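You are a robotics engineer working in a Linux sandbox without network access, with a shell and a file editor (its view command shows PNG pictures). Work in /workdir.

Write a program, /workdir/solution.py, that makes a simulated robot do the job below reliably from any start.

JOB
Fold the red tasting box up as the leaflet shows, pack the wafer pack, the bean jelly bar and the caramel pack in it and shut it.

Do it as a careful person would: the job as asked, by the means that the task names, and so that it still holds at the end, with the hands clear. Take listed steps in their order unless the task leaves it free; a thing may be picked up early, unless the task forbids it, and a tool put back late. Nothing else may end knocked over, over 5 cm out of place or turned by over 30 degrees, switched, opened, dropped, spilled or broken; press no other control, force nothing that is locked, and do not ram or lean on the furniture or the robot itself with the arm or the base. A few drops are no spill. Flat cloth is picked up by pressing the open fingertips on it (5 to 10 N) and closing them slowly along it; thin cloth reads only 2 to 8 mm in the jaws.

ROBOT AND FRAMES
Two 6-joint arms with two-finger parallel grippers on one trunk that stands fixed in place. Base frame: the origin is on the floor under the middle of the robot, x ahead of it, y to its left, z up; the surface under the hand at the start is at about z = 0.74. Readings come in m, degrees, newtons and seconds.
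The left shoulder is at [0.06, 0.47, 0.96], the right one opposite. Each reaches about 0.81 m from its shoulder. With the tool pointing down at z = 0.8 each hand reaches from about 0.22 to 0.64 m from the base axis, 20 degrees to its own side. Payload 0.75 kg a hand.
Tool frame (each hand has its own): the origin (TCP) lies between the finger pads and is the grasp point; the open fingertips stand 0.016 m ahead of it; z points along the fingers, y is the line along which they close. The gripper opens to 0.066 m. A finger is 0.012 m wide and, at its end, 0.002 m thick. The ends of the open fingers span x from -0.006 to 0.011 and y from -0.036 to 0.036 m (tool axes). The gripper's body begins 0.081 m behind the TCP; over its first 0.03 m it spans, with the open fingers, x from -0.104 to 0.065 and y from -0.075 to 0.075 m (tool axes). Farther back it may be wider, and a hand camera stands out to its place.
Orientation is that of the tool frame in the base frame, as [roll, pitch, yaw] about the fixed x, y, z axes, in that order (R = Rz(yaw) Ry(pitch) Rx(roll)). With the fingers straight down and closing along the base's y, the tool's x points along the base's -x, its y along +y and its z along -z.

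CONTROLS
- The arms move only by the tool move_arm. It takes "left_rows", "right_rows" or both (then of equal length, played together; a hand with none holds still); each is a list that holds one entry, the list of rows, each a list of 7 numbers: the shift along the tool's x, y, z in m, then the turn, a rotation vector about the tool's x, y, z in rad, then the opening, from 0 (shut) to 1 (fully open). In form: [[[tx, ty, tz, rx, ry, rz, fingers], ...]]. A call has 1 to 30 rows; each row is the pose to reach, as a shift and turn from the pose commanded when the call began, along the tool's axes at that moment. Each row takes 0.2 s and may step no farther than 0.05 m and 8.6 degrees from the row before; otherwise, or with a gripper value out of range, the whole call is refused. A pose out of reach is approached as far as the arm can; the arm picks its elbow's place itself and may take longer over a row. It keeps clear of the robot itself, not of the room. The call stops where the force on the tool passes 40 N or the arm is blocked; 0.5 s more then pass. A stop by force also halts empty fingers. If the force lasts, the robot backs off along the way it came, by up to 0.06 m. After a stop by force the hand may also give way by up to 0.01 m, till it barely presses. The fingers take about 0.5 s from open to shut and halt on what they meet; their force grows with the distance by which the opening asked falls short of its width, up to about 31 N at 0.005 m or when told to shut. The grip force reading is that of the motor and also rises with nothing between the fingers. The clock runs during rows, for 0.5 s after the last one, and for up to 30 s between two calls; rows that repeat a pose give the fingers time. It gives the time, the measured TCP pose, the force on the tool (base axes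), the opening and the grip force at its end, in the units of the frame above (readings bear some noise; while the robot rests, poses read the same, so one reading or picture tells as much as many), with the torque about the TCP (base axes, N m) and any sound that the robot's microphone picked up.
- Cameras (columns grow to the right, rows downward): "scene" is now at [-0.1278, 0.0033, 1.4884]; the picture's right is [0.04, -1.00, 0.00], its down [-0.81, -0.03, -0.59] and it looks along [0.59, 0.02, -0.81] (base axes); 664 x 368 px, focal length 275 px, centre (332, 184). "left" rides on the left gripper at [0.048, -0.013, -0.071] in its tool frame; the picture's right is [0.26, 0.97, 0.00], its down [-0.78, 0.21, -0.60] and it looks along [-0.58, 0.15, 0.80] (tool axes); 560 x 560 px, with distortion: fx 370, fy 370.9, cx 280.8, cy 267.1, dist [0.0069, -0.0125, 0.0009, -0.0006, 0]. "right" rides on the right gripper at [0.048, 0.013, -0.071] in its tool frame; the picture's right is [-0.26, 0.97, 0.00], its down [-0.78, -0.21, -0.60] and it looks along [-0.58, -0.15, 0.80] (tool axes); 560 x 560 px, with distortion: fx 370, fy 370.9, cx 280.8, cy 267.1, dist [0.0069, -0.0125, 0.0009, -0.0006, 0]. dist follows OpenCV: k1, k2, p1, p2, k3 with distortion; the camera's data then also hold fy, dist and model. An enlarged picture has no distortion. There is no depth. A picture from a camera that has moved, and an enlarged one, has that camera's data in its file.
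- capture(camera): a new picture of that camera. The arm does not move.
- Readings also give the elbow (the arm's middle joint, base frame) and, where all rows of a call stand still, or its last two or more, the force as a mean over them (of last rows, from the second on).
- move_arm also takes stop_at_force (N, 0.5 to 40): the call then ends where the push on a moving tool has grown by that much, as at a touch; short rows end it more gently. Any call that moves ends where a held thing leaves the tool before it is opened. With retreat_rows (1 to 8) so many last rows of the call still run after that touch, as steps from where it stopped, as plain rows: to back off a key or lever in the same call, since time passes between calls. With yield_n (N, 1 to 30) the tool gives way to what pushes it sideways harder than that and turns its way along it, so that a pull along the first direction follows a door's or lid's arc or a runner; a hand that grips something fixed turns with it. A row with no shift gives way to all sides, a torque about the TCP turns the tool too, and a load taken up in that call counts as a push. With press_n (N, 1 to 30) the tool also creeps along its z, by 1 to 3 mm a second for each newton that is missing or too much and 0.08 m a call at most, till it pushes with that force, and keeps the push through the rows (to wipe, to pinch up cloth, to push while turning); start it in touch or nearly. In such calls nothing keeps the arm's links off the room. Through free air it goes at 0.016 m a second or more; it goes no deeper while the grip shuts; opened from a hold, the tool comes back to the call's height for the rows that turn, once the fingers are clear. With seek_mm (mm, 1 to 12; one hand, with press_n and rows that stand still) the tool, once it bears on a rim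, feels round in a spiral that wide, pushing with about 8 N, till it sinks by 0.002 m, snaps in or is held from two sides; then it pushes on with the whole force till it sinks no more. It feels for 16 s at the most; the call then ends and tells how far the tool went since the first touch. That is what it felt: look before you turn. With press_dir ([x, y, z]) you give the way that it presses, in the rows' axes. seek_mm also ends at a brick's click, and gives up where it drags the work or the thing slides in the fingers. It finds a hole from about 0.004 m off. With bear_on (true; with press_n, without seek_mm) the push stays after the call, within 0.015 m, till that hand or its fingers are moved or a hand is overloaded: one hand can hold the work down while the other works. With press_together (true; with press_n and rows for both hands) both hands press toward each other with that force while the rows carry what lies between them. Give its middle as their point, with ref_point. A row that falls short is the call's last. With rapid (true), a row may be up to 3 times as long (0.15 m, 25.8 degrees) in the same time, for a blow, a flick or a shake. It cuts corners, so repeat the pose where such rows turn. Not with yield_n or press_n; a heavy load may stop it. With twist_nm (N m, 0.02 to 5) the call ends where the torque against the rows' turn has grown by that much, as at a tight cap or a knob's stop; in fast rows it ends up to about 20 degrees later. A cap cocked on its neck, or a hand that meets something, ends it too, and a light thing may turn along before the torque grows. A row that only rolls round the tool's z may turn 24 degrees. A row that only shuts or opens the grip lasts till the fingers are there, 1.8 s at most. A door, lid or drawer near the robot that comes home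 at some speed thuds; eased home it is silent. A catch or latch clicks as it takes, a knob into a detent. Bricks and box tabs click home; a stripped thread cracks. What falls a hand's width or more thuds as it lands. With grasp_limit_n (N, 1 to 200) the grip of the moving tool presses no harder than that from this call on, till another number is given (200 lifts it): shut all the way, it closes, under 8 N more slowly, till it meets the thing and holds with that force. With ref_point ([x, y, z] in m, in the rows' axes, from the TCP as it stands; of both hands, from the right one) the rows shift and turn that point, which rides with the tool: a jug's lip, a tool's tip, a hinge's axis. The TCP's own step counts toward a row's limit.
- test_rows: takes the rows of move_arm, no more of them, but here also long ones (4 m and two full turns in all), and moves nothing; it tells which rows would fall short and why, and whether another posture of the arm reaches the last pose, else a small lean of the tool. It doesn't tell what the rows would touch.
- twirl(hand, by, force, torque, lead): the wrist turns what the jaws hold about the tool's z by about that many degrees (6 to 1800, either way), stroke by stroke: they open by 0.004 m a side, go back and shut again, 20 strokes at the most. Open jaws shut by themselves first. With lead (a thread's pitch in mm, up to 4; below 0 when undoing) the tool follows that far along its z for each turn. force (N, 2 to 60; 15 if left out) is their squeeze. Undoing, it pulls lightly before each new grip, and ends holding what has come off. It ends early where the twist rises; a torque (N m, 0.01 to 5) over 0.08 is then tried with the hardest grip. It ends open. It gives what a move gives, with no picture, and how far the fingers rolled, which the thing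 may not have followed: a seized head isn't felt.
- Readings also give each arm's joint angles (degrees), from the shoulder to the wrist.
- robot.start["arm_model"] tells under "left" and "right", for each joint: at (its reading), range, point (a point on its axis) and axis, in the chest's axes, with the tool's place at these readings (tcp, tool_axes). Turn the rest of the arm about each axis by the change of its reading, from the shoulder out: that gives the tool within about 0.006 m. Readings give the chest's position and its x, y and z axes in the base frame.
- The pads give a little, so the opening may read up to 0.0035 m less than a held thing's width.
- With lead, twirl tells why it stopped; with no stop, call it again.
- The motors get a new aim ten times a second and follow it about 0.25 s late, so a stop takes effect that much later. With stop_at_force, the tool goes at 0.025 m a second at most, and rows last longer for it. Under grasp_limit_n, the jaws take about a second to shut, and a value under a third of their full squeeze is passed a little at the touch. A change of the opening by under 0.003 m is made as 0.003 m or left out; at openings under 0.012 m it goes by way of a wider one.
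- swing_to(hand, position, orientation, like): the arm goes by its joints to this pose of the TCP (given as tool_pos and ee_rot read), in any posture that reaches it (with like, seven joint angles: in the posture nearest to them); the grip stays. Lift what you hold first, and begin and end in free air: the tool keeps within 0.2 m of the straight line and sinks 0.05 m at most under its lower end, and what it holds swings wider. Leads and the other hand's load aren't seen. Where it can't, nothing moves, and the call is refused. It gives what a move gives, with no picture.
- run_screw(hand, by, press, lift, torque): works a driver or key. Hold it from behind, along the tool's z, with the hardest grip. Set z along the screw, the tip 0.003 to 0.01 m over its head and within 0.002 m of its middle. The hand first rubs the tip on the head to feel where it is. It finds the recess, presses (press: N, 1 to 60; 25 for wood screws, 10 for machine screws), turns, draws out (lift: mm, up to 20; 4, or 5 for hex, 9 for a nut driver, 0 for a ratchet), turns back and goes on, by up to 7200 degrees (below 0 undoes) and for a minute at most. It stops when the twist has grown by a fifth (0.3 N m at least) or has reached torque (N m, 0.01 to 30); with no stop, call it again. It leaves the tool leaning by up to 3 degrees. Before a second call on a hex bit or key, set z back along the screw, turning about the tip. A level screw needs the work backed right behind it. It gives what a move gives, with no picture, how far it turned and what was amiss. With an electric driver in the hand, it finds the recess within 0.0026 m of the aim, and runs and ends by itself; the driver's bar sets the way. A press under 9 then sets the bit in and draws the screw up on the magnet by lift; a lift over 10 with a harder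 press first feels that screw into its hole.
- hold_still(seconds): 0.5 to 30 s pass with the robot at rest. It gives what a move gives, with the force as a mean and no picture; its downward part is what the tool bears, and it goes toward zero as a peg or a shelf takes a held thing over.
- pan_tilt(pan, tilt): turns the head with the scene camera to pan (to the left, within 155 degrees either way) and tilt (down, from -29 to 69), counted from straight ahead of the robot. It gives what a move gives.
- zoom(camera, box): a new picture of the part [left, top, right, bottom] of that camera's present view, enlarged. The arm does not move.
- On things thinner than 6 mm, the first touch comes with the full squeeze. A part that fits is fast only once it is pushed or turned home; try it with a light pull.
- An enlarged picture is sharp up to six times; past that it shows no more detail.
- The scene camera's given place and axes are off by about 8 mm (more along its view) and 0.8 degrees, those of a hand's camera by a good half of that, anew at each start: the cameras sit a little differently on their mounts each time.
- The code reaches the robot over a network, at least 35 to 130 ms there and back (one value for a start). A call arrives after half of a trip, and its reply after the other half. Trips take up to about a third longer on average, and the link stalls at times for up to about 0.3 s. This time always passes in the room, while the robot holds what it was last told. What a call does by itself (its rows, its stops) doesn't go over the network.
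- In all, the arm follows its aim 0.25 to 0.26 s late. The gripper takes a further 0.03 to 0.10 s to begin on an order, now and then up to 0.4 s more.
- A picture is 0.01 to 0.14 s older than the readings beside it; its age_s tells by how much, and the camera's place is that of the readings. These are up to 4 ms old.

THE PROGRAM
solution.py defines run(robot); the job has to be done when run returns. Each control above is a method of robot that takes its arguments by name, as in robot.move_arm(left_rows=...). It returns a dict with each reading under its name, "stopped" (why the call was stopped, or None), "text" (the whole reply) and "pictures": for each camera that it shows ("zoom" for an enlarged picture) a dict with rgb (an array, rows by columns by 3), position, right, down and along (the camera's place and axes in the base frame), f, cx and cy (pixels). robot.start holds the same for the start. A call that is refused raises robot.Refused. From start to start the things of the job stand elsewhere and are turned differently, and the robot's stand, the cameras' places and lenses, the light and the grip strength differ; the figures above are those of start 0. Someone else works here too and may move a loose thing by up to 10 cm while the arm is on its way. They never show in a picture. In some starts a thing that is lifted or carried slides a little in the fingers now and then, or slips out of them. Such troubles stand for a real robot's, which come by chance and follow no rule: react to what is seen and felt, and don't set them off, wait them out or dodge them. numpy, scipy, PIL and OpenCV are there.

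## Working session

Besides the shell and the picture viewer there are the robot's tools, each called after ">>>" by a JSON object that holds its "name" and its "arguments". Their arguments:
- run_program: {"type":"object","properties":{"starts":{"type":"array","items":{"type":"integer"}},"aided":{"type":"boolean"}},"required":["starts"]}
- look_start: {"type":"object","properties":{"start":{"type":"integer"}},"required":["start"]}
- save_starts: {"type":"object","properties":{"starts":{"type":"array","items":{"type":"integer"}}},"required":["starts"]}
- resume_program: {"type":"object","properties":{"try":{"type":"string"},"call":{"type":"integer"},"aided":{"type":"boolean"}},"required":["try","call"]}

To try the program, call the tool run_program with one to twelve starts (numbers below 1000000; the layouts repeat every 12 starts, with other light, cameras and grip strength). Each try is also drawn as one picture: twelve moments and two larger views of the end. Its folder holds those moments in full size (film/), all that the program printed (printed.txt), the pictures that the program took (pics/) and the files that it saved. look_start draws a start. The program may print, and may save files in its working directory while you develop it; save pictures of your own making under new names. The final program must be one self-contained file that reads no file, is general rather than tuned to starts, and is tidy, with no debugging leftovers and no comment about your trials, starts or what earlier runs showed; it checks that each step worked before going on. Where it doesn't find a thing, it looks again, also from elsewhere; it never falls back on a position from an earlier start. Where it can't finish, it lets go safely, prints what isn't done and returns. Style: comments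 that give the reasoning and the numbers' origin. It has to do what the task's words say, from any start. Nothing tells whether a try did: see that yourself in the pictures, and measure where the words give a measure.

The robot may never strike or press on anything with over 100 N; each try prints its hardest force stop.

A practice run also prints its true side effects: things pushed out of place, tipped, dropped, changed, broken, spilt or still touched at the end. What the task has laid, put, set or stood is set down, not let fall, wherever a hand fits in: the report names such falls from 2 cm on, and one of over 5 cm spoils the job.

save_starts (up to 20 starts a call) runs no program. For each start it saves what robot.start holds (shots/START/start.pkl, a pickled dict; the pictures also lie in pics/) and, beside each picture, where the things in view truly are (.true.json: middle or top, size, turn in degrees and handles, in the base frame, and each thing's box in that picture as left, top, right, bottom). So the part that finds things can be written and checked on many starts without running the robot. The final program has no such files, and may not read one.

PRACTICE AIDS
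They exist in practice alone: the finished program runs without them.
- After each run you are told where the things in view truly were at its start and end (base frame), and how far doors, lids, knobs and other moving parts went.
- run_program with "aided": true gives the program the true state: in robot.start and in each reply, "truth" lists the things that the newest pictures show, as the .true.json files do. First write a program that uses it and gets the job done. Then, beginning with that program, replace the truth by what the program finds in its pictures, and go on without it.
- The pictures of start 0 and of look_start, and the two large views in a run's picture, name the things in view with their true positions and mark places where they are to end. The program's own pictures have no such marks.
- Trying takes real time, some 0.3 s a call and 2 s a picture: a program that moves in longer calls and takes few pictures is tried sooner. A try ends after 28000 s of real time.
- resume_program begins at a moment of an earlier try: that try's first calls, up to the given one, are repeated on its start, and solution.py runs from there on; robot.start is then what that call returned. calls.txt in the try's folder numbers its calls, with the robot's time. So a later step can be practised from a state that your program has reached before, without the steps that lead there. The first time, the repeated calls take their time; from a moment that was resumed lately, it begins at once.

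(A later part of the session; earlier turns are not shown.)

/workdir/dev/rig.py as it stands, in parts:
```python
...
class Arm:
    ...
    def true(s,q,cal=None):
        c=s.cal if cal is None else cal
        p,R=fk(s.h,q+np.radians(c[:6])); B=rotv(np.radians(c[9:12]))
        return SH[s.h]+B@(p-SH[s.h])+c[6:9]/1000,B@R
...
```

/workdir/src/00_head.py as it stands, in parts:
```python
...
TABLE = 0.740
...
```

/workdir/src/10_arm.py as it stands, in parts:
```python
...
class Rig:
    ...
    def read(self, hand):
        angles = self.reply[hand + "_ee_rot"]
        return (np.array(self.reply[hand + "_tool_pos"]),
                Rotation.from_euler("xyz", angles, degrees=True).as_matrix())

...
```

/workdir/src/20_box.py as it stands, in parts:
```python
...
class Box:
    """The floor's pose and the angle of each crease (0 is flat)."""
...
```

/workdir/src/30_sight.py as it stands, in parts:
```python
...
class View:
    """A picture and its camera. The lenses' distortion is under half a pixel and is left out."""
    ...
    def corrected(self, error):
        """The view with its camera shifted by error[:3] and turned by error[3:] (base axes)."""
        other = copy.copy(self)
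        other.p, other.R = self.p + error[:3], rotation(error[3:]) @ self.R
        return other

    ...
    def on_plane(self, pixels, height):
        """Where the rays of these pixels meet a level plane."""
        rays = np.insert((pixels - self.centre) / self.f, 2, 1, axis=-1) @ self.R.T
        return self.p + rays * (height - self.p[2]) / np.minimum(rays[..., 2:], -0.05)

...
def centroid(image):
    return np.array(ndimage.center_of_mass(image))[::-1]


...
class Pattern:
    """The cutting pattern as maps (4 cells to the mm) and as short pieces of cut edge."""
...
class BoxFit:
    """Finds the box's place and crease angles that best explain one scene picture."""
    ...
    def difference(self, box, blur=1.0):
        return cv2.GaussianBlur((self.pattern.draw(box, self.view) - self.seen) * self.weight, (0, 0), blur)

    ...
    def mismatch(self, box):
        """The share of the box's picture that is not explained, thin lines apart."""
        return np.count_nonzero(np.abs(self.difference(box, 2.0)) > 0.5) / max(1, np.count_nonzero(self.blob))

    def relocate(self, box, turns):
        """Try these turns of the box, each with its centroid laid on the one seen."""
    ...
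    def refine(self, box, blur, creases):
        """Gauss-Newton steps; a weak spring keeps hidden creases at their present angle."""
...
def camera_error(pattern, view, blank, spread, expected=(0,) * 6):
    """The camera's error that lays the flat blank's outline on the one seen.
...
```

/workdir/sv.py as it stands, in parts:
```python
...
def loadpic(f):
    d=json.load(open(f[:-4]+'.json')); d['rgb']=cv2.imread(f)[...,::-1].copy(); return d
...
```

```bash
cd /workdir; cat src/20_box.py src/30_sight.py
```

```text
# ---------------------------------------------------------------- the box

# The blank's cutting pattern, measured on rectified pictures. Its frame has the origin in
# the middle of the floor, v toward the lid and u across; "near" is the side at -u.
def symmetric(half):
    return half + mirrored(half)


def mirrored(outline):
    return [(-u, v) for u, v in outline[::-1]]


HALF_CARD = 1.5     # the card is 3 mm thick
SIDE = [(91.5, -78.2), (140.8, -78.2), (140.8, 78.2), (91.5, 78.2)]
BACK_EAR = [(95, 78.2), (138.8, 78.2), (138.8, 113.3), (129, 133.3), (95, 133.3)]
FRONT_EAR = [(95, -78.2), (95, -137.8), (129, -137.8), (138.8, -118.5), (138.8, -78.2)]
WING = [(87.1, 136.7), (94.6, 138), (103.5, 143.3), (111.6, 152.7), (120.5, 166.7), (128, 181),
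        (128, 260.3), (87.1, 276.3)]
INNER_WALL = [(32.5, -183.8), (34.5, -186.6), (66.5, -186.6), (68.5, -183.8), (86.5, -183.8), (89, -137.5)]
SLOT = [(32, -77.7), (69, -77.7), (69, -72.7), (32, -72.7)]
# name: the panel that it hangs on, a point on the crease, the axis it folds about, its outline
PANELS = {
    "floor": (None, None, None, symmetric([(91.5, -81.5), (91.5, 81.5)])),
    "near side": ("floor", (-91.5, 0), Y, mirrored(SIDE)),
    "far side": ("floor", (91.5, 0), -Y, SIDE),
    "near back ear": ("near side", (0, 78.2), X, mirrored(BACK_EAR)),
    "far back ear": ("far side", (0, 78.2), X, BACK_EAR),
    "near front ear": ("near side", (0, -78.2), -X, mirrored(FRONT_EAR)),
    "far front ear": ("far side", (0, -78.2), -X, FRONT_EAR),
    "front": ("floor", (0, -81.5), -X, symmetric([(93, -130.6), (93, -81.5)])),
    "rim": ("front", (0, -130.6), -X, symmetric([(89.3, -137.5), (89.3, -130.6)])),
    "inner": ("rim", (0, -137.5), -X, symmetric(INNER_WALL)),
    "back": ("floor", (0, 81.5), X, symmetric([(92, 81.5), (92, 130.6)])),
    "lid": ("back", (0, 130.6), X, symmetric([(87.4, 130.6), (87.4, 283.6)])),
    "near wing": ("lid", (-87.1, 0), Y, mirrored(WING)),
    "far wing": ("lid", (87.1, 0), -Y, WING),
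    "flap": ("lid", (0, 283.6), X, symmetric([(82.3, 283.6), (70.6, 324)])),
}
CREASES = list(PANELS)[1:]
# The angles that the front wall, once its tabs are home, holds these creases at.
LOCKED_TRAY = {"near side": 89.5, "far side": 89.5, "near front ear": 89.5, "far front ear": 89.5,
               "front": 89.5, "rim": 80.5, "inner": 98.5}


def at_rest(bent_to):
    """The angle that a crease springs back to: it yields at 12 degrees and, held for some
    seconds, keeps 63 % of the rest. An upright wall has to be bent to about 145 degrees."""
    return max(0.0, 0.63 * (bent_to - 12))


class Box:
    """The floor's pose and the angle of each crease (0 is flat)."""

    def __init__(self, x, y, yaw, angles=None):
        self.p = np.array([x, y, TABLE + HALF_CARD * MM])
        self.R = turned(Z, yaw)
        self.angles = dict(angles or dict.fromkeys(CREASES, 0.0))

    @property
    def place(self):
        return np.array([*self.p[:2], np.degrees(np.arctan2(self.R[1, 0], self.R[0, 0]))])

    def __getitem__(self, crease):
        return self.angles[crease]

    def folded(self, angles):
        other = copy.copy(self)
        other.angles = {**self.angles, **angles}
        return other

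    def tilted(self, degrees):
        """The box tipped up about the foot of its front wall."""
        other, foot, turn = self.folded({}), self.at(0, -82, -HALF_CARD), turned(self.R[:, 0], degrees)
        other.R, other.p = turn @ self.R, foot + turn @ (self.p - foot)
        return other

    def frames(self):
        """For each panel, the turn and shift that take its place in the pattern to the room."""
        frames = {"floor": (self.R, self.p)}
        for name in CREASES:
            parent, point, axis, _ = PANELS[name]
            R, p = frames[parent]
            fold, pivot = turned(axis, self.angles[name]), np.array([*point, 0]) * MM
            frames[name] = (R @ fold, p + R @ (pivot - fold @ pivot))
        return frames

    def at(self, u, v, height=0.0, panel="floor"):
        R, p = self.frames()[panel]
        return p + R @ np.array([u, v, height]) * MM

    def surface(self):
        """Points all over the panels, less than a finger's width apart."""
        points = []
        for name, (R, p) in self.frames().items():
            (u0, v0), (u1, v1) = np.min(PANELS[name][3], axis=0), np.max(PANELS[name][3], axis=0)
            points.append(p + np.mgrid[u0:u1:20j, v0:v1:20j, 0:1].reshape(3, -1).T @ R.T * MM)
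        return np.vstack(points)

    def distance_to(self, other):
        """How far the front or the end of the lid is from its place in the other box."""
        return max(np.linalg.norm(self.at(0, v) - other.at(0, v)) for v in (-100, 250))


# ---------------------------------------------------------------- seeing the box

class View:
    """A picture and its camera. The lenses' distortion is under half a pixel and is left out."""

    def __init__(self, picture):
        self.rgb = picture["rgb"].astype(np.float32)
        self.p = np.array(picture["position"], float)
        self.R = Rotation.from_matrix(np.transpose([picture[k] for k in ("right", "down", "along")])).as_matrix()
        self.f = np.array([picture["f"], picture.get("fy", picture["f"])])
        self.centre = np.array([picture["cx"], picture["cy"]]) - 0.5

    def corrected(self, error):
        """The view with its camera shifted by error[:3] and turned by error[3:] (base axes)."""
        other = copy.copy(self)
        other.p, other.R = self.p + error[:3], rotation(error[3:]) @ self.R
        return other

    def project(self, points):
        local = (points - self.p) @ self.R
        return self.centre + self.f * local[..., :2] / local[..., 2:]

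    def on_plane(self, pixels, height):
        """Where the rays of these pixels meet a level plane."""
        rays = np.insert((pixels - self.centre) / self.f, 2, 1, axis=-1) @ self.R.T
        return self.p + rays * (height - self.p[2]) / np.minimum(rays[..., 2:], -0.05)

    def table(self):
        """For every pixel, the point of the table's plane that it shows."""
        return self.on_plane(np.moveaxis(np.indices(self.rgb.shape[:2])[::-1], 0, 2), TABLE)

    def redness(self):
        """1 on the card's faces, 0 on its cut edges and the table, 0.5 at their border."""
        chroma = (self.rgb[..., 0] - self.rgb[..., 1]) / (self.rgb.sum(axis=2) + 20)
        red = chroma[chroma > 0.15]
        if red.size < 500:
            return np.zeros_like(chroma)
        # Half card and half bright table give 0.45 of the card's chroma.
        return np.interp(chroma / np.median(red), (0.05, 0.45, 0.9), (0, 0.5, 1)).astype(np.float32)


def largest_blob(mask):
    joined = cv2.morphologyEx(mask.astype(np.uint8), cv2.MORPH_CLOSE, np.ones((7, 7), np.uint8))
    count, labels, stats, _ = cv2.connectedComponentsWithStats(joined)
    if count < 2:
        return np.zeros(mask.shape, bool)
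    return labels == 1 + np.argmax(stats[1:, cv2.CC_STAT_AREA])


def centroid(image):
    return np.array(ndimage.center_of_mass(image))[::-1]


def jacobian(residuals, deltas):
    """Central differences with steps of about a pixel, which the default ones would not see."""
    return lambda x: np.column_stack([(residuals(x + d) - residuals(x - d)) / (2 * d.sum())
                                      for d in np.diag(deltas)])


class Pattern:
    """The cutting pattern as maps (4 cells to the mm) and as short pieces of cut edge."""
    CELLS, CORNER = 4, np.array([-250, -330])

    def __init__(self):
        self.outlines = [np.array(panel[3], float) for panel in PANELS.values()]
        self.panel = np.zeros((800 * self.CELLS, 500 * self.CELLS), np.uint8)
        slots = [np.array(SLOT, float), np.array(mirrored(SLOT), float)]
        for number, outline in [*enumerate(self.outlines, 1), *((0, slot) for slot in slots)]:
            cv2.fillPoly(self.panel, [np.round(16 * self.cell(outline)).astype(np.int32)], number, shift=4)
        card = (self.panel > 0).astype(np.uint8)
        self.distance = (cv2.distanceTransform(1 - card, cv2.DIST_L2, 5)
                         - cv2.distanceTransform(card, cv2.DIST_L2, 5)) / self.CELLS
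        pieces = [(0, np.insert(slot, 2, HALF_CARD, axis=1), Z) for slot in slots]
        for number, outline in enumerate(self.outlines):
            for a, b in zip(outline, np.roll(outline, -1, axis=0)):
                outward = unit([b[1] - a[1], a[0] - b[0], 0])
                ends = np.linspace(a, b, 2 + int(np.linalg.norm(b - a) / 8))
                for c, d in zip(ends, ends[1:]):
                    if self.panel_at((c + d) / 2 + outward[:2]) == 0:
                        # The red of the faces bleeds over half of the edge's thickness.
                        corners = [(*c, -0.7), (*d, -0.7), (*d, 0.7), (*c, 0.7)]
                        pieces.append((number, corners, outward))
        self.owner, self.pieces, self.outward = (np.array(column) for column in zip(*pieces))

    def cell(self, points):
        return (points - self.CORNER) * self.CELLS - 0.5

    def panel_at(self, points):
        cell = np.clip(np.round(self.cell(points)), 0, np.array(self.panel.shape[::-1]) - 1).astype(int)
        return self.panel[cell[..., 1], cell[..., 0]]

    def distance_at(self, points):
        """Millimetres from the blank's outline, below 0 inside it."""
        return ndimage.map_coordinates(self.distance, self.cell(points).T[::-1], order=1, mode="nearest")

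    def draw(self, box, view):
        """The redness that this box would show: all faces, less the cut edges in sight."""
        R, p = (np.array(column) for column in zip(*box.frames().values()))
        height, width = view.rgb.shape[:2]
        canvas = np.zeros((2 * height, 2 * width), np.uint8)

        def fine(points):
            return np.round(16 * (2 * view.project(points) + 0.5)).astype(np.int32)

        for i, outline in enumerate(self.outlines):
            for face in (-HALF_CARD, HALF_CARD):
                corners = p[i] + np.insert(outline, 2, face, axis=1) @ R[i].T * MM
                cv2.fillPoly(canvas, [fine(corners)], 255, shift=4)
        pieces = p[self.owner, None] + np.einsum("nij,nkj->nki", R[self.owner], self.pieces) * MM
        middles = pieces.mean(axis=1)
        facing = np.einsum("nij,nj,ni->n", R[self.owner], self.outward, view.p - middles) > 0
        # A piece is hidden where its ray to the camera passes through another panel.
        start = np.einsum("kij,nki->nkj", R, middles[facing, None] - p) / MM
        end = np.einsum("kij,ki->kj", R, view.p - p) / MM
        share = start[..., 2:] / (start[..., 2:] - end[:, 2:])
        crossed = self.panel_at((start + share * (end - start))[..., :2]) == np.arange(1, len(R) + 1)
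        crossed &= (share[..., 0] > 0) & (share[..., 0] < 1) & (self.owner[facing, None] != np.arange(len(R)))
        cv2.fillPoly(canvas, list(fine(pieces[facing][~crossed.any(axis=1)])), 0, shift=4)
        return cv2.resize(canvas, (width, height), interpolation=cv2.INTER_AREA).astype(np.float32) / 255


class BoxFit:
    """Finds the box's place and crease angles that best explain one scene picture."""

    def __init__(self, pattern, view):
        self.pattern, self.view = pattern, view
        redness = view.redness()
        # The leaflet's drawings are red too, but they are small and apart from the box.
        self.blob = largest_blob(redness > 0.5)
        self.seen = redness * ndimage.binary_dilation(self.blob, iterations=3)
        # A pack says nothing about the card that it hides.
        self.weight = 1 - hidden_by_packs(view).astype(np.float32)
        # Nor does the robot's own trunk, which hides the table up to 0.22 m ahead.
        self.weight *= view.table()[..., 0] > 0.226

    def difference(self, box, blur=1.0):
        return cv2.GaussianBlur((self.pattern.draw(box, self.view) - self.seen) * self.weight, (0, 0), blur)

    def cost(self, box, blur=1.0):
        return cv2.norm(self.difference(box, blur), cv2.NORM_L2SQR)

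    def mismatch(self, box):
        """The share of the box's picture that is not explained, thin lines apart."""
        return np.count_nonzero(np.abs(self.difference(box, 2.0)) > 0.5) / max(1, np.count_nonzero(self.blob))

    def relocate(self, box, turns):
        """Try these turns of the box, each with its centroid laid on the one seen."""
        tried = []
        for turn in turns:
            place = box.place + [0, 0, turn]
            for _ in range(2):
                drawn = self.pattern.draw(Box(*place, box.angles), self.view)
                seen, now = self.view.on_plane(np.array([centroid(self.seen), centroid(drawn + 1e-9)]), TABLE)
                place[:2] += (seen - now)[:2]
            tried.append(Box(*place, box.angles))
        return min(tried, key=lambda b: self.cost(b, 4.0))

    def scan(self, box, creases):
        """Try each of these creases over its whole range, the others staying as they are.

        A panel can show nearly the same outline at two angles, so the best three
        valleys are each searched to the bottom, and the one expected gets a head start.
        """
        for name in creases:
            def cost(angle, blur=1.0):
                return self.cost(box.folded({name: angle}), blur) + 0.3 * abs(angle - box[name])
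            angles = np.arange(-32 if "ear" in name[-3:] else -4, 125, 4)
            costs = np.array([cost(angle, 2.0) for angle in angles])
            valleys = [i for i in np.argsort(costs) if costs[i] <= costs[max(0, i - 1):i + 2].min()][:3]
            close = [box[name]] + [angles[i] + k for i in valleys for k in range(-3, 4)]
            box = box.folded({name: float(min(close, key=cost))})
        return box

    def refine(self, box, blur, creases):
        """Gauss-Newton steps; a weak spring keeps hidden creases at their present angle."""
        start = np.array([*box.place, *(box[name] for name in creases)])
        deltas = blur * np.array([MM, MM, 0.4] + [2.0] * len(creases))
        spring = np.array([0, 0, 0] + [0.1] * len(creases)) * deltas ** 2

        def made(x):
            return Box(*x[:3], {**box.angles, **dict(zip(creases, x[3:]))})

        def image(x):
            return self.difference(made(x), blur).ravel()

        def total(x):
            return self.cost(made(x), blur) + spring @ ((x - start) / deltas) ** 2

        x = start
        for _ in range(4):
            J = np.array([(image(x + d) - image(x - d)) / 2 for d in np.diag(deltas)])
            step = -np.linalg.solve(J @ J.T + np.diag(spring + 1e-3), J @ image(x) + spring * (x - start) / deltas)
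            x = min((x + k * step * deltas for k in (0, 0.5, 1, 2)), key=total)
            if np.abs(step).max() < 0.15:
                break
        return made(x)

    def fit(self, guess, creases):
        """The box near this guess. The creases named may have any angle; others stay flat or locked."""
        free = [name for name in CREASES if name in creases or guess[name] not in (0, LOCKED_TRAY.get(name))]
< truncated lines 304-308 >
...s, 4.0, creases))
        if not creases:
            return nearest
        tried = [nearest]
        for box in (guess, nearest):
            box = self.refine(self.scan(box, creases), 2.5, creases)
            tried.append(polished(self.scan(box, creases)))
        return min(tried, key=self.cost)


def camera_error(pattern, view, blank, spread, expected=(0,) * 6):
    """The camera's error that lays the flat blank's outline on the one seen.

    `spread` is how far its place and direction may be from those expected. Returns the
    error, its information matrix and the outline's median misfit in pixels.
    """
    red = (cv2.GaussianBlur(view.redness(), (0, 0), 0.8) > 0.5).astype(np.uint8)
    # The black fingers hide part of the card, and their edges are not its outline.
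    dark = ((view.rgb.max(axis=2) < 75) & (red == 0)).astype(np.uint8)
    usable = cv2.dilate(cv2.morphologyEx(dark, cv2.MORPH_OPEN, np.ones((9, 9), np.uint8)),
                        np.ones((15, 15), np.uint8)) == 0
    # Small red patches are the leaflet's drawings.
    _, labels, stats, _ = cv2.connectedComponentsWithStats(red)
    areas = stats[:, cv2.CC_STAT_AREA]
    small = (areas < 0.25 * areas[1:].max(initial=0))[labels] & (red > 0)
    usable = np.pad((usable & ~ndimage.binary_dilation(small, iterations=2))[4:-4, 4:-4], 4)
    contours = [c[:, 0] for c in cv2.findContours(red, cv2.RETR_LIST, cv2.CHAIN_APPROX_NONE)[0] if len(c) > 60]
    outline = np.vstack(contours + [np.zeros((0, 2), int)])
    outline = outline[usable[outline[:, 1], outline[:, 0]]]
    if len(outline) < 200:
        return np.zeros(6), np.zeros((6, 6)), np.inf
    grid = 8 * np.argwhere(usable[::8, ::8])[:, ::-1]
    inside = 2.0 * red[grid[:, 1], grid[:, 0]] - 1
    spread = np.repeat(spread, 3)

    def misfit(error, pixels):
        moved = view.corrected(error)
        points = moved.on_plane(pixels, TABLE + 2 * HALF_CARD * MM)
        scale = moved.f[0] * MM / ((points - moved.p) @ moved.R[:, 2])
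        return pattern.distance_at(((points - blank.p) @ blank.R)[:, :2] / MM) * scale

    def by_area(error):
        return np.r_[np.maximum(misfit(error, grid) * inside, 0), 4 * (error - expected) / spread]

    def by_outline(error):
        return np.r_[misfit(error, outline), 0.5 * (error - expected) / spread]

    # The areas pull in from afar; the outline then gives the precision.
    error, deltas = np.array(expected, float), [2e-4] * 3 + [5e-4] * 3
    for residuals, scale in ((by_area, 15), (by_outline, 5), (by_outline, 1.5)):
        error = least_squares(residuals, error, jacobian(residuals, deltas), loss="cauchy",
                              f_scale=scale, x_scale=spread, max_nfev=30).x
    rest = np.abs(by_outline(error))
    J = jacobian(by_outline, deltas)(error)[rest < 2]
    # Neighbouring outline pixels err alike: about twenty of them count as one.
    return error, J.T @ J / 20, np.median(rest)


# ---------------------------------------------------------------- seeing the packs

# name: length, width and height in mm; the wrapper's range of hue and its least saturation
PACKS = {
    "wafer pack": ((125, 46, 21), (39, 62, 0.35)),
    "bean jelly bar": ((110, 34, 20), (80, 155, 0.27)),
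    "caramel pack": ((85, 44, 19), (195, 240, 0.30)),
}
TABLE_EDGE = 0.24   # nearer than this the camera sees the green floor
ROOM_WALL = 0.635   # the table's left end stands against a wall


def pack_colour(view, name):
    hue, saturation, value = cv2.split(cv2.cvtColor(view.rgb, cv2.COLOR_RGB2HSV))
    low, high, least = PACKS[name][1]
    return (hue > low) & (hue < high) & (saturation > least) & (value > 30)


def hidden_by_packs(view):
    """The wrappers with their print and their borders."""
    mask = np.any([pack_colour(view, name) for name in PACKS], axis=0).astype(np.uint8)
    for operation, size in ((cv2.MORPH_OPEN, 3), (cv2.MORPH_CLOSE, 21), (cv2.MORPH_DILATE, 5)):
        mask = cv2.morphologyEx(mask, operation, np.ones((size, size), np.uint8))
    return mask > 0


@dataclass
class Pack:
    """A pack's middle, its axes (along, across, up) and its size as it lies."""
    middle: np.ndarray
    R: np.ndarray
    size: np.ndarray
    misfit: float = 0.0

    def corners(self):
        return self.middle + (np.array(list(product((-0.5, 0.5), repeat=3))) * self.size) @ self.R.T


def fit_block(sightings, size, slant=()):
    """The block of this size whose outline in each view is the hull of the pixels seen there.

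    It lies flat on the table, unless a first guess of its height, pitch and roll is given.
    """
    directions = np.array([toward(X, Y, a)[:2] for a in range(0, 360, 10)]).T
    hulls = [(view, (pixels @ directions).max(axis=0)) for view, pixels in sightings]
    view, pixels = sightings[0]
    level = TABLE + size[2] / 2
    points = view.on_plane(pixels, level)[:, :2]
    along = np.linalg.eigh(np.cov(points.T))[1][:, 1]
    per_pixel = np.linalg.norm(view.p - [*points[0], level]) / view.f[0] / MM

    def made(x):
        height, pitch, roll = x[4:] if slant else (0, 0, 0)
        R = turned(Z, x[2]) @ turned(Y, pitch) @ turned(X, roll)
        return Pack(np.array([x[0], x[1], height]) * MM + level * Z, R, size)

    def residuals(x):
        # x[3] is how much of the border the colour test takes away.
        misses = []
        for view, hull in hulls:
            extents = view.project(made(x).corners()) @ directions - x[3] / per_pixel
            # In the box a pack's sides take on its red, and only the top may show the wrapper's hue.
            least = extents[1::2] if slant else extents
            misses.append(np.clip(hull, least.max(axis=0), extents.max(axis=0)) - hull)
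        # In doubt a pack lies level.
        return np.r_[np.ravel(misses) * per_pixel, 3 * (x[3] - 0.5 * per_pixel), 0.2 * x[5:]]

    start = [*points.mean(axis=0) / MM, np.degrees(np.arctan2(along[1], along[0])), 0, *slant]
    result = least_squares(residuals, start, loss="soft_l1", f_scale=0.7)
    if slant:
        # Print or a finger may take a piece off one outline, which then must not count.
        result = least_squares(residuals, result.x, loss="cauchy", f_scale=1.0)
    return replace(made(result.x), misfit=np.abs(result.fun).mean())


def fit_pack(sightings, name):
    """The pack on its face or its side; None if neither fits. Only two views tell a slant."""
    length, width, thickness = np.array(PACKS[name][0]) * MM
    slants = [(10, 0, roll) for roll in (-25, 0, 25)] if len(sightings) > 1 else [()]
    packs = [fit_block(sightings, np.array(size), slant) for slant in slants
             for size in ((length, width, thickness), (length, thickness, width))]
    # Rolled by over 45 degrees, a pack on its side is the same as one on its face.
    return min((pack for pack in packs if pack.misfit < 2.6 and pack.R[2, 2] > abs(pack.R[2, 1])),
               key=lambda pack: pack.misfit, default=None)


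def patches(view, name):
    """The pixels of each patch of this pack's colour that is over the table and about its size."""
    length, width, _ = np.array(PACKS[name][0]) * MM
    pixel = np.linalg.norm(view.p - view.on_plane(view.centre, TABLE)) / view.f[0]
    # Thin lines of the same hue go; the strips that the print leaves are joined.
    mask = (pack_colour(view, name) & (view.table()[..., 0] > TABLE_EDGE)).astype(np.uint8)
    mask &= cv2.morphologyEx(mask, cv2.MORPH_OPEN, np.ones((2 + int(0.0007 / pixel),) * 2, np.uint8))
    count, labels = cv2.connectedComponents(cv2.dilate(mask, np.ones((1 + int(0.016 / pixel),) * 2, np.uint8)))
    found = [np.argwhere((labels == label) & (mask > 0))[:, ::-1].astype(float) for label in range(1, count)]
    return [pixels for pixels in found if 0.05 < len(pixels) * pixel ** 2 / (length * width) < 3]


def is_in_reach(point):
    """Beyond 0.45 m to the right lie the parts of another gift set."""
    return point[1] > -0.45 and min(np.linalg.norm((point - s)[:2]) for s in SHOULDER.values()) < 0.85


def sighted(view, name):
    """Each patch of this pack's colour that is in reach: its place and its pixels, the largest first."""
    found = [(view.on_plane(pixels.mean(axis=0), TABLE + 0.02), pixels) for pixels in patches(view, name)]
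    return sorted(((spot, pixels) for spot, pixels in found if is_in_reach(spot)), key=lambda s: -len(s[1]))


def is_whole(view, pixels):
    return pixels.min() > 3 and np.all(pixels.max(axis=0) < np.array(view.rgb.shape[1::-1]) - 4)


class Eye:
    """The scene camera, turned once toward the work and then left alone."""

    def __init__(self, rig):
        self.rig, self.pattern, self.error = rig, Pattern(), np.zeros(6)
        self.box_view = None
        line = np.array([0.42, 0.08, TABLE]) - rig.robot.start["pictures"]["scene"]["position"]
        rig.call("pan_tilt", pan=float(np.degrees(np.arctan2(line[1], line[0]))),
                 tilt=float(np.degrees(np.arctan2(-line[2], np.hypot(*line[:2])))))
        self.whole = View(rig.call("capture", camera="scene")["pictures"]["scene"])

    def zoom(self, point, half_width):
        whole = self.whole.corrected(self.error)
        size = np.array(whole.rgb.shape[1::-1])
        half = size * min(0.5, half_width * whole.f[0] / ((point - whole.p) @ whole.R[:, 2]) / size[0])
        middle = np.clip(whole.project(point), half, size - half)
        return self.window([*(middle - half).tolist(), *(middle + half).tolist()])

    def window(self, corners):
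        view = View(self.rig.call("zoom", camera="scene", box=corners)["pictures"]["zoom"])
        view.corners = corners
        return view.corrected(self.error)

    def overview(self):
        """All of the table that the hands can reach."""
        return self.zoom(np.array([0.46, 0.08, TABLE]), 0.62)

    def find_blank(self):
        fit = BoxFit(self.pattern, self.overview())
        if np.count_nonzero(fit.blob) < 2000:
            raise Hitch("the blank is not in sight")
        blank = Box(*fit.view.on_plane(centroid(fit.seen), TABLE)[:2], 0)
        blank = fit.refine(fit.relocate(blank, range(-180, 180, 10)), 3.0, [])
        fit = BoxFit(self.pattern, self.zoom(blank.at(0, 70), 0.36))
        blank = fit.refine(blank, 2.0, [])
        if fit.mismatch(blank) > 0.05:
            raise Hitch("the red thing in sight is not the flat blank")
        return blank

    def calibrate(self, blank):
        """Correct the camera so that it sees the flat blank where it is known to be."""
        view = self.zoom(blank.at(0, 70), 0.34)
        error, _, misfit = camera_error(self.pattern, view, blank, (0.010, np.radians(0.8)))
        if misfit > 1.3:
            raise Hitch("the scene camera's picture does not match the blank")
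        self.error = np.r_[self.error[:3] + error[:3], rotation_vector(rotation(error[3:]) @ rotation(self.error[3:]))]

    def measure(self, guesses, creases):
        """The box as it is now. It is near one of the guesses, but for these creases."""
        for _ in range(3):
            aimed = guesses[0]
            self.box_view = self.zoom(aimed.at(0, 70, 20), 0.34)
            fit = BoxFit(self.pattern, self.box_view)
            if np.count_nonzero(fit.blob) < 2000:
                fit = BoxFit(self.pattern, self.overview())
                if np.count_nonzero(fit.blob) < 500:
                    raise GiveUp("the box is no longer in sight")
            box = min((fit.fit(guess, creases) for guess in guesses), key=fit.cost)
            if fit.mismatch(box) > 0.01:
                moved = [fit.fit(fit.relocate(guess, range(-60, 61, 6)), creases) for guess in guesses]
                box = min(box, *moved, key=fit.cost)
            if fit.mismatch(box) > 0.01:
                box = min(box, fit.fit(box, CREASES), key=fit.cost)
            if box.distance_to(aimed) < 0.05:
                break
            guesses = [box]
        return box

    def has_moved(self, before, colour, unknown=False):
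        """Whether a thing's colour now shows where it did not. The hands can only hide some."""
        after = self.window(before.corners)
        then, now = colour(before), colour(after)
        # The black fingers take on the colour of what they are near.
        if then.any():
            now &= after.rgb.max(axis=2) > 0.6 * np.median(before.rgb[then].max(axis=1))
        old = ndimage.binary_dilation(ndimage.binary_closing(then, iterations=4) | then | unknown, iterations=4)
        return np.count_nonzero(ndimage.binary_opening(now & ~old, iterations=1)) > 150

    def from_above(self, hand, spot, aside):
        """A hand camera's view of a spot, which it sees just ahead of the open fingers."""
        camera = Y if hand == "left" else -Y
        for lean in range(0, 31, 5):
            z = toward(-Z, unit((spot - SHOULDER[hand]) * [1, 1, 0]), lean)
            R = tool(z, np.cross(z, camera))
            pose = Pose(spot - R @ [-0.045, aside, 0.22], R, FULL_GAP)
            pose.p[1] = min(pose.p[1], ROOM_WALL - 0.1)
            if not overreach(hand, pose):
                break
        if self.rig.is_parked(hand):
            self.rig.swing(hand, pose)
        self.rig.move_hand(hand, pose, pose)
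        view, read = View(self.rig.call("capture", camera=hand)["pictures"][hand]), self.rig.read(hand)
        lens, turn = true_camera(hand, read, view, self.rig.arms[hand].errors)
        return view.corrected(np.r_[lens - view.p, rotation_vector(turn)])

    def inspect(self, name, spot):
        """Find the pack near a spot, however it lies: one picture to aim, then one from either side."""
        hand, sightings = nearer_hand(spot), []
        for aside in (0, -0.05, 0.05):
            view = self.from_above(hand, spot, aside)
            found = sighted(view, name)
            if not found:
                break
            spot, pixels = found[0]
            if is_whole(view, pixels):
                sightings.append((view, pixels))
        self.rig.park(hand, 1.0)
        return fit_pack(sightings[-2:], name) if sightings else None

    def find_pack(self, name, has_fallen):
        """Look at each patch of the pack's colour enlarged, then at all the table, then from the hands."""
        spots = [spot for spot, _ in sighted(self.overview(), name)]
        tiles = [np.array([x, y, TABLE]) for y in np.arange(-0.35, 0.7, 0.25) for x in np.arange(0.32, 0.8, 0.12)]
        for spot in [] if has_fallen else spots + tiles:
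            view = self.zoom(spot, 0.2)
            for _, pixels in sighted(view, name):
                pack = is_whole(view, pixels) and fit_pack([(view, pixels)], name)
                if pack:
                    return pack
        # The hands' cameras also see behind the walls and the raised lid.
        hidden = [np.array([x, y, TABLE]) for x, y in ((0.37, 0), (0.52, 0.25), (0.37, 0.4), (0.4, -0.25))]
        for spot in spots + hidden:
            pack = self.inspect(name, spot)
            if pack:
                return pack
        raise Hitch(f"the {name} is not in sight")
```

```bash
cd /workdir; ls runs/073_start231 runs/073_start231/pics; cat runs/073_start231/printed.txt | tail -20; cat sv.py
```

```text
runs/073_start231:
calls.txt
film
film.png
log.pkl
log.txt
marks.pkl
pics
printed.txt
solution.py

runs/073_start231/pics:
000_left.json
000_left.png
000_right.json
000_right.png
000_scene.json
000_scene.png
004_scene.json
004_scene.png
005_zoom.json
005_zoom.png
006_zoom.json
006_zoom.png
007_zoom.json
007_zoom.png
008_zoom.json
008_zoom.png
009_zoom.json
009_zoom.png
010_zoom.json
010_zoom.png
the red thing in sight is not the flat blank; looking again
the red thing in sight is not the flat blank; looking again
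the red thing in sight is not the flat blank; looking again
Stopped: the hands cannot be calibrated on the blank. Not done: sides, ears, front wall, lid and back wall, packing, shutting.
extra: {}
# offline helpers for the src build
import glob,json,pickle,time,os,sys
for _f in sorted(glob.glob('/workdir/src/*.py')): exec(compile(open(_f).read(),_f,'exec'))
np.set_printoptions(precision=3,suppress=True,linewidth=180)
def loadpic(f):
    d=json.load(open(f[:-4]+'.json')); d['rgb']=cv2.imread(f)[...,::-1].copy(); return d
exec(open('/workdir/dev/truth.py').read())
```

```bash
cd /workdir; cat > t231.py <<'E'
exec(open('sv.py').read())
pat=Pattern()
v=View(loadpic('runs/073_start231/pics/005_zoom.png'))
fit=BoxFit(pat,v)
blank = Box(*fit.view.on_plane(centroid(fit.seen), TABLE)[:2], 0)
blank = fit.refine(fit.relocate(blank, range(-180, 180, 10)), 3.0, [])
print(blank.place, fit.mismatch(blank))
v2=View(loadpic('runs/073_start231/pics/006_zoom.png'))
f2=BoxFit(pat,v2)
b=f2.refine(blank,2.0,[])
print(b.place,f2.mismatch(b))
d=f2.difference(b,2.0)
im=np.hstack([v2.rgb[...,::-1].astype(np.uint8), cv2.cvtColor((128+127*d).clip(0,255).astype(np.uint8),cv2.COLOR_GRAY2BGR)])
im2=np.hstack([v.rgb[...,::-1].astype(np.uint8), cv2.cvtColor((255*f2.seen).astype(np.uint8),cv2.COLOR_GRAY2BGR)])
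cv2.imwrite('/tmp/a.png',np.vstack([im,im2]))
print(im.shape)
E
python3 t231.py; sed -n 196,212p src/30_sight.py
```

```text
[ 0.447  0.006 22.653] 0.029813477737665465
[ 0.448  0.007 22.555] 0.05183790894409805
(368, 1328, 3)
        return made(x)

    def fit(self, guess, creases):
        """The box near this guess. The creases named may have any angle; others stay flat or locked."""
        free = [name for name in CREASES if name in creases or guess[name] not in (0, LOCKED_TRAY.get(name))]

        def polished(box):
            return self.refine(self.refine(box, 2.0, free), 1.0, free)

        nearest = polished(self.refine(guess, 4.0, creases))
        if not creases:
            return nearest
        tried = [nearest]
        for box in (guess, nearest):
            box = self.refine(self.scan(box, creases), 2.5, creases)
            tried.append(polished(self.scan(box, creases)))
        return min(tried, key=self.cost)
```

View /tmp/a.png

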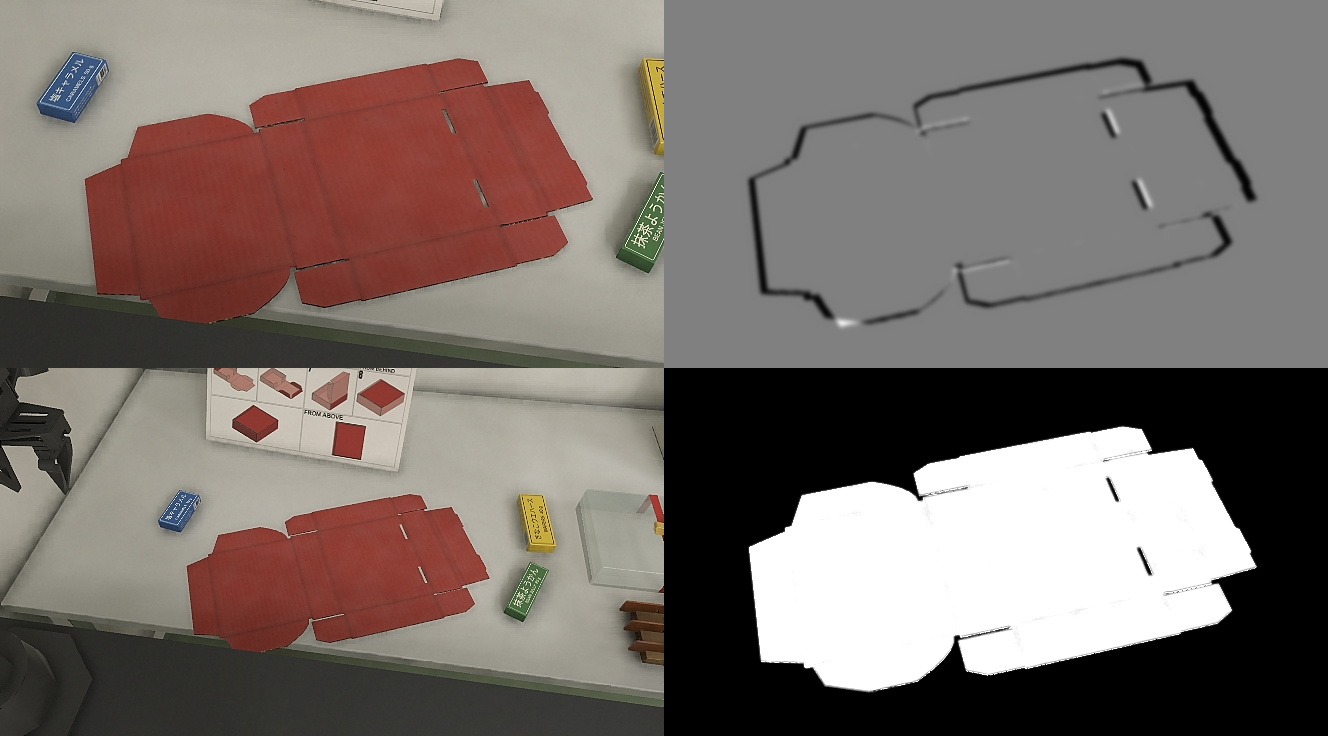

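```bash
cd /workdir; cat >> t231.py <<'E'
err,_,mis=camera_error(pat,v2,b,(0.010,np.radians(0.8)))
print(err[:3]*1000,np.degrees(err[3:]),mis, v2.R[:,2])
f3=BoxFit(pat,v2.corrected(err)); print(f3.mismatch(f3.refine(b,2.0,[])))
E
python3 t231.py; cat dev/truth.py | head -30; cat src/40_calib.py
```

```text
[ 0.447  0.006 22.653] 0.029813477737665465
[ 0.448  0.007 22.555] 0.05183790894409805
(368, 1328, 3)
[ 20.606 -12.912 -18.402] [0.938 0.449 0.289] 0.4408859904402681 [ 0.595  0.09  -0.798]
0.0022780017753441066
_TRUE={'left side':'near side','right side':'far side','left back ear':'near back ear','right back ear':'far back ear','left front ear':'near front ear','right front ear':'far front ear','front wall':'front','wall top':'rim','inner wall':'inner','back wall':'back','lid':'lid','left lid wing':'near wing','right lid wing':'far wing','lid flap':'flap'}
_MID={'near side':(-91.5,0),'far side':(91.5,0),'near back ear':(-116.8,78.2),'far back ear':(116.8,78.2),'near front ear':(-116.8,-78.2),'far front ear':(116.8,-78.2),'front':(0,-81.5),'rim':(0,-130.6),'inner':(0,-137.5),'back':(0,81.5),'lid':(0,130.6),'near wing':(-87.1,207.4),'far wing':(87.1,207.4),'flap':(0,283.6)}
SHORT=dict(zip(CREASES,'N F nb fb nf ff fr rim in bk lid nw fw fl'.split()))
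def true_box(truth,old=None):
    b=Box(0,0,0,old.angles if old else None); piv={}
    for t in truth:
        n=_TRUE.get(t['name'][16:])
        if n: b.angles[n]=t['now']; piv[n]=t['pivot']
    if len(piv)<3: return Box(*old.place,b.angles) if old else None
    A=np.array([b.at(*_MID[n],0,n)[:2] for n in piv]); B=np.array([v[:2] for v in piv.values()]); a=A-A.mean(0); c=B-B.mean(0)
    th=np.degrees(np.arctan2((a[:,0]*c[:,1]-a[:,1]*c[:,0]).sum(),(a*c).sum()))
    return Box(*(B.mean(0)-turned(Z,th)[:2,:2]@A.mean(0)),th,b.angles)
def brief(b,other=None,tol=1.5):
    x,y,w=b.place
    return f'{x*1000:.0f},{y*1000:.0f},{w:.1f} '+' '.join(f'{SHORT[n]}={a:.0f}' for n,a in b.angles.items() if abs(a-(other[n] if other else 0))>tol)
# ---------------------------------------------------------------- calibrating the arms

ROOM_PIVOT = np.array([0.42, 0.08, 0.0])    # the middle of the work; the room is turned about it


class Sighting:
    """A hand camera's picture of the flat blank, with the pose that the arm read."""

    def __init__(self, hand, read, view, blank):
        self.hand, self.read, self.view, self.blank = hand, read, view, blank

    def match(self, pattern, spread, expected=(0,) * 6):
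        self.error, information, misfit = camera_error(pattern, self.view, self.blank, spread, expected)
        self.good = misfit < 1.3
        # The model of the arm leaves about 0.6 mm and 0.15 degrees unexplained.
        floor = np.diag(np.repeat([0.0006, np.radians(0.15)], 3) ** 2)
        self.weight = np.zeros((6, 6))
        if self.good:
            self.weight = np.linalg.cholesky(np.linalg.inv(np.linalg.inv(information) + floor)).T

    def predicted(self, errors, room):
        """The camera's error that these errors of the arm and of the room would cause."""
        lens, turn = true_camera(self.hand, self.read, self.view, errors)
        back = rotation(-Z * room[2])
        lens = ROOM_PIVOT + back @ (lens - ROOM_PIVOT - [room[0], room[1], 0])
        return np.r_[lens - self.view.p, rotation_vector(back @ turn)]


def sighting_postures(hand, blank, count=15):
    """Varied postures over the work in which the hand's camera faces the blank."""
    side = 1 if hand == "left" else -1
    chance, postures = np.random.default_rng(1), []
    for _ in range(40000):
        q = np.radians(chance.uniform([20, -10, 40, -70, 25, -165], [75, 55, 120, 70, 100, 165]))
        q[0] *= -side
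        p, R, points, _ = forward(hand, q)
        # High over the packs, and short of the leaflet that stands behind the work.
        if not (0.85 < p[2] < 0.96 and R[2, 2] < -0.75 and 0.27 < p[0] and max(p[0], points[3, 0]) < 0.48):
            continue
        # The camera's place, and the middle of what it sees past the fingers.
        lens, sight = p + R @ [0.048, -0.013 * side, -0.071], R @ unit([-0.36, 0.1 * side, 0.93])
        u, v, _ = blank.R.T @ (lens + sight * (TABLE - lens[2]) / min(sight[2], -0.1) - blank.p)
        if sight[2] < -0.7 and abs(u) < 0.09 and -0.13 < v < 0.25:
            postures.append(q)
            if len(postures) == count:
                break
    return sorted(postures, key=lambda q: q[5])


def take_sightings(rig, hand, blank):
    sightings = []
    for q in sighting_postures(hand, blank):
        try:
            rig.swing(hand, Pose(*forward(hand, q)[:2], FULL_GAP))
        except Hitch:
            continue
        rig.wait(0.5)
        view = View(rig.call("capture", camera=hand)["pictures"][hand])
        sightings.append(Sighting(hand, rig.read(hand), view, blank))
    rig.park(hand)
    return sightings


def fit_arms(sightings):
    """Each arm's errors, and the shift and turn that the scene camera's room needs.

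    An arm has six joint offsets, and a shift and a turn each of its base and of its
    camera's mount. Their spreads are those of the errors that this robot is said to have.
    """
    degree = np.radians(1)
    arm = np.repeat([3 * degree, 3 * degree, 0.003, 0.5 * degree, 0.004, 0.5 * degree], 3)
    spread = np.r_[arm, arm, 0.015, 0.015, 1.5 * degree]

    def parts(x):
        x = x * spread
        return {"left": x[:18], "right": x[18:36]}, x[36:]

    def residuals(x):
        errors, room = parts(x)
        return np.concatenate([s.weight @ (s.predicted(errors[s.hand], room) - s.error)
                               for s in sightings if s.good] + [x])

    return parts(least_squares(residuals, np.zeros(len(spread)), loss="soft_l1", f_scale=1.5).x)


def calibrate(rig, eye):
    """Calibrate both arms and the scene camera on the flat blank, and return the blank."""
    blank = eye.find_blank()
    eye.calibrate(blank)
    sightings = []
    for hand in HANDS:
        for _ in range(3):
            taken = take_sightings(rig, hand, blank)
            # They are worth nothing if someone has moved the blank in the meantime.
            now = Box(*eye.measure([blank], []).place)
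            if now.distance_to(blank) < 0.003:
                sightings += taken
                break
            blank = now
    # The first fit tells where to look in the pictures that were too far off to match.
    for sighting in sightings:
        sighting.match(eye.pattern, (0.02, np.radians(4)))
    errors, room = fit_arms(sightings)
    for sighting in sightings:
        sighting.match(eye.pattern, (0.005, np.radians(1)), sighting.predicted(errors[sighting.hand], room))
    errors, room = fit_arms(sightings)
    for hand in HANDS:
        misfits = [np.linalg.norm((s.predicted(errors[hand], room) - s.error)[:3])
                   for s in sightings if s.good and s.hand == hand]
        if len(misfits) < 7 or np.median(misfits) > 0.004:
            raise Hitch(f"the {hand} hand's pictures do not match the blank")
    for hand, arm in rig.arms.items():
        arm.errors = errors[hand]
    middle = ROOM_PIVOT + rotation(Z * room[2]) @ (blank.p - ROOM_PIVOT) + [room[0], room[1], 0]
    blank = Box(*middle[:2], blank.place[2] + np.degrees(room[2]))
    eye.calibrate(blank)
    return blank
```

>>> {"name": "save_starts", "arguments": {"starts": [231,3]}}

```text
shots/231: start.pkl, pics/000_scene.true.json, pics/000_right.true.json, pics/000_left.true.json
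shots/3: start.pkl, pics/000_scene.true.json, pics/000_right.true.json, pics/000_left.true.json
```

```bash
cd /workdir; python3 - <<'E'
import json,glob
for s in (231,3):
    t=json.load(open(f'shots/{s}/pics/000_scene.true.json'))
    t=t if isinstance(t,list) else t.get('things',t)
    for x in t:
        if isinstance(x,dict) and ('box' in x['name'] and len(x['name'])<18 or 'flap' in x['name'] or 'inner' in x['name']): print(s,x)
E
ls shots | tr '\n' ' '
cat > t231b.py <<'E'
exec(open('sv.py').read())
pat=Pattern()
for d in sorted(glob.glob('runs/07[3]_start*'))+sorted(glob.glob('runs/06[0-4]_start*')):
    fs=sorted(glob.glob(d+'/pics/00[56]_zoom.png'))
    if len(fs)<2: continue
    v=View(loadpic(fs[0])); fit=BoxFit(pat,v)
    blank = Box(*fit.view.on_plane(centroid(fit.seen), TABLE)[:2], 0)
    blank = fit.refine(fit.relocate(blank, range(-180, 180, 10)), 3.0, [])
    v2=View(loadpic(fs[1])); f2=BoxFit(pat,v2); b=f2.refine(blank,2.0,[])
    err,_,mis=camera_error(pat,v2,b,(0.010,np.radians(0.8)))
    print(d[5:], round(f2.mismatch(b),3), round(err[:3]@v2.R[:,2]*1000), round(mis,2))
E
python3 t231b.py
```

```text
231 {'name': 'red tasting box', 'centre': [0.426, 0.019, 0.741], 'size': [0.183, 0.163, 0.003], 'yaw': 23.0, 'tilt': 0, 'foot_top_z': [0.74, 0.743], 'box': [283, 119, 355, 181]}
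231 {'name': 'red tasting box inner wall', 'centre': [0.488, -0.13, 0.741], 'handles': [[0.495, -0.145, 0.741]], 'moves': 'turns', 'axis': [-0.92, -0.38, 0.0], 'pivot': [0.479, -0.108, 0.741], 'now': -0.0, 'shut_open': [90.0, 0.0], 'box': [344, 110, 383, 153]}
231 {'name': 'red tasting box lid flap', 'centre': [0.31, 0.3, 0.741], 'handles': [[0.305, 0.311, 0.741]], 'moves': 'turns', 'axis': [0.92, 0.38, 0.0], 'pivot': [0.317, 0.281, 0.741], 'now': 0.0, 'shut_open': [90.0, 0.0], 'box': [209, 163, 237, 209]}
3 {'name': 'red tasting box', 'centre': [0.426, 0.019, 0.741], 'size': [0.183, 0.163, 0.003], 'yaw': 23.0, 'tilt': 0, 'foot_top_z': [0.74, 0.743], 'box': [287, 163, 342, 210]}
3 {'name': 'red tasting box inner wall', 'centre': [0.488, -0.13, 0.741], 'handles': [[0.495, -0.145, 0.741]], 'moves': 'turns', 'axis': [-0.92, -0.38, 0.0], 'pivot': [0.479, -0.108, 0.741], 'now': -0.0, 'shut_open': [90.0, 0.0], 'box': [334, 157, 363, 188]}
3 {'name': 'red tasting box lid flap', 'centre': [0.31, 0.3, 0.741], 'handles': [[0.305, 0.311, 0.741]], 'moves': 'turns', 'axis': [0.92, 0.38, 0.0], 'pivot': [0.317, 0.281, 0.741], 'now': 0.0, 'shut_open': [90.0, 0.0], 'box': [230, 196, 250, 233]}
0 1 10 11 2 231 3 4 5 6 7 8 9 073_start225 0.0 -8 0.45
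073_start226 0.0 -11 0.43
073_start227 0.0 -4 0.43
073_start228 0.019 18 0.44
073_start229 0.0 5 0.43
073_start230 0.0 3 0.46
073_start231 0.052 26 0.44
073_start232 0.0 -4 0.42
073_start233 0.0 8 0.42
073_start235 0.0 -8 0.43
060_start102 0.0 2 0.43
060_start103 0.006 11 0.44
060_start105 0.002 7 0.41
060_start106 0.0 -10 0.42
060_start107 0.002 -11 0.44
060_start108 0.0 2 0.45
060_start110 0.001 9 0.45
060_start112 0.0 3 0.44
061_start201 0.014 -15 0.43
061_start202 0.0 0 0.43
061_start204 0.036 -14 0.46
061_start205 0.0 -5 0.42
061_start207 0.0 -3 0.43
061_start208 0.0 -6 0.42
061_start209 0.008 11 0.43
061_start210 0.033 -21 0.43
061_start212 0.003 -12 0.4
063_start207 0.0 -3 0.43
063_start213 0.0 -3 0.4
063_start214 0.0 -9 0.43
063_start215 0.021 18 0.44
063_start216 0.001 9 0.44
063_start217 0.03 -17 0.41
063_start218 0.0 -2 0.44
063_start221 0.0 -5 0.43
063_start223 0.001 -10 0.43
063_start224 0.0 -2 0.4
```

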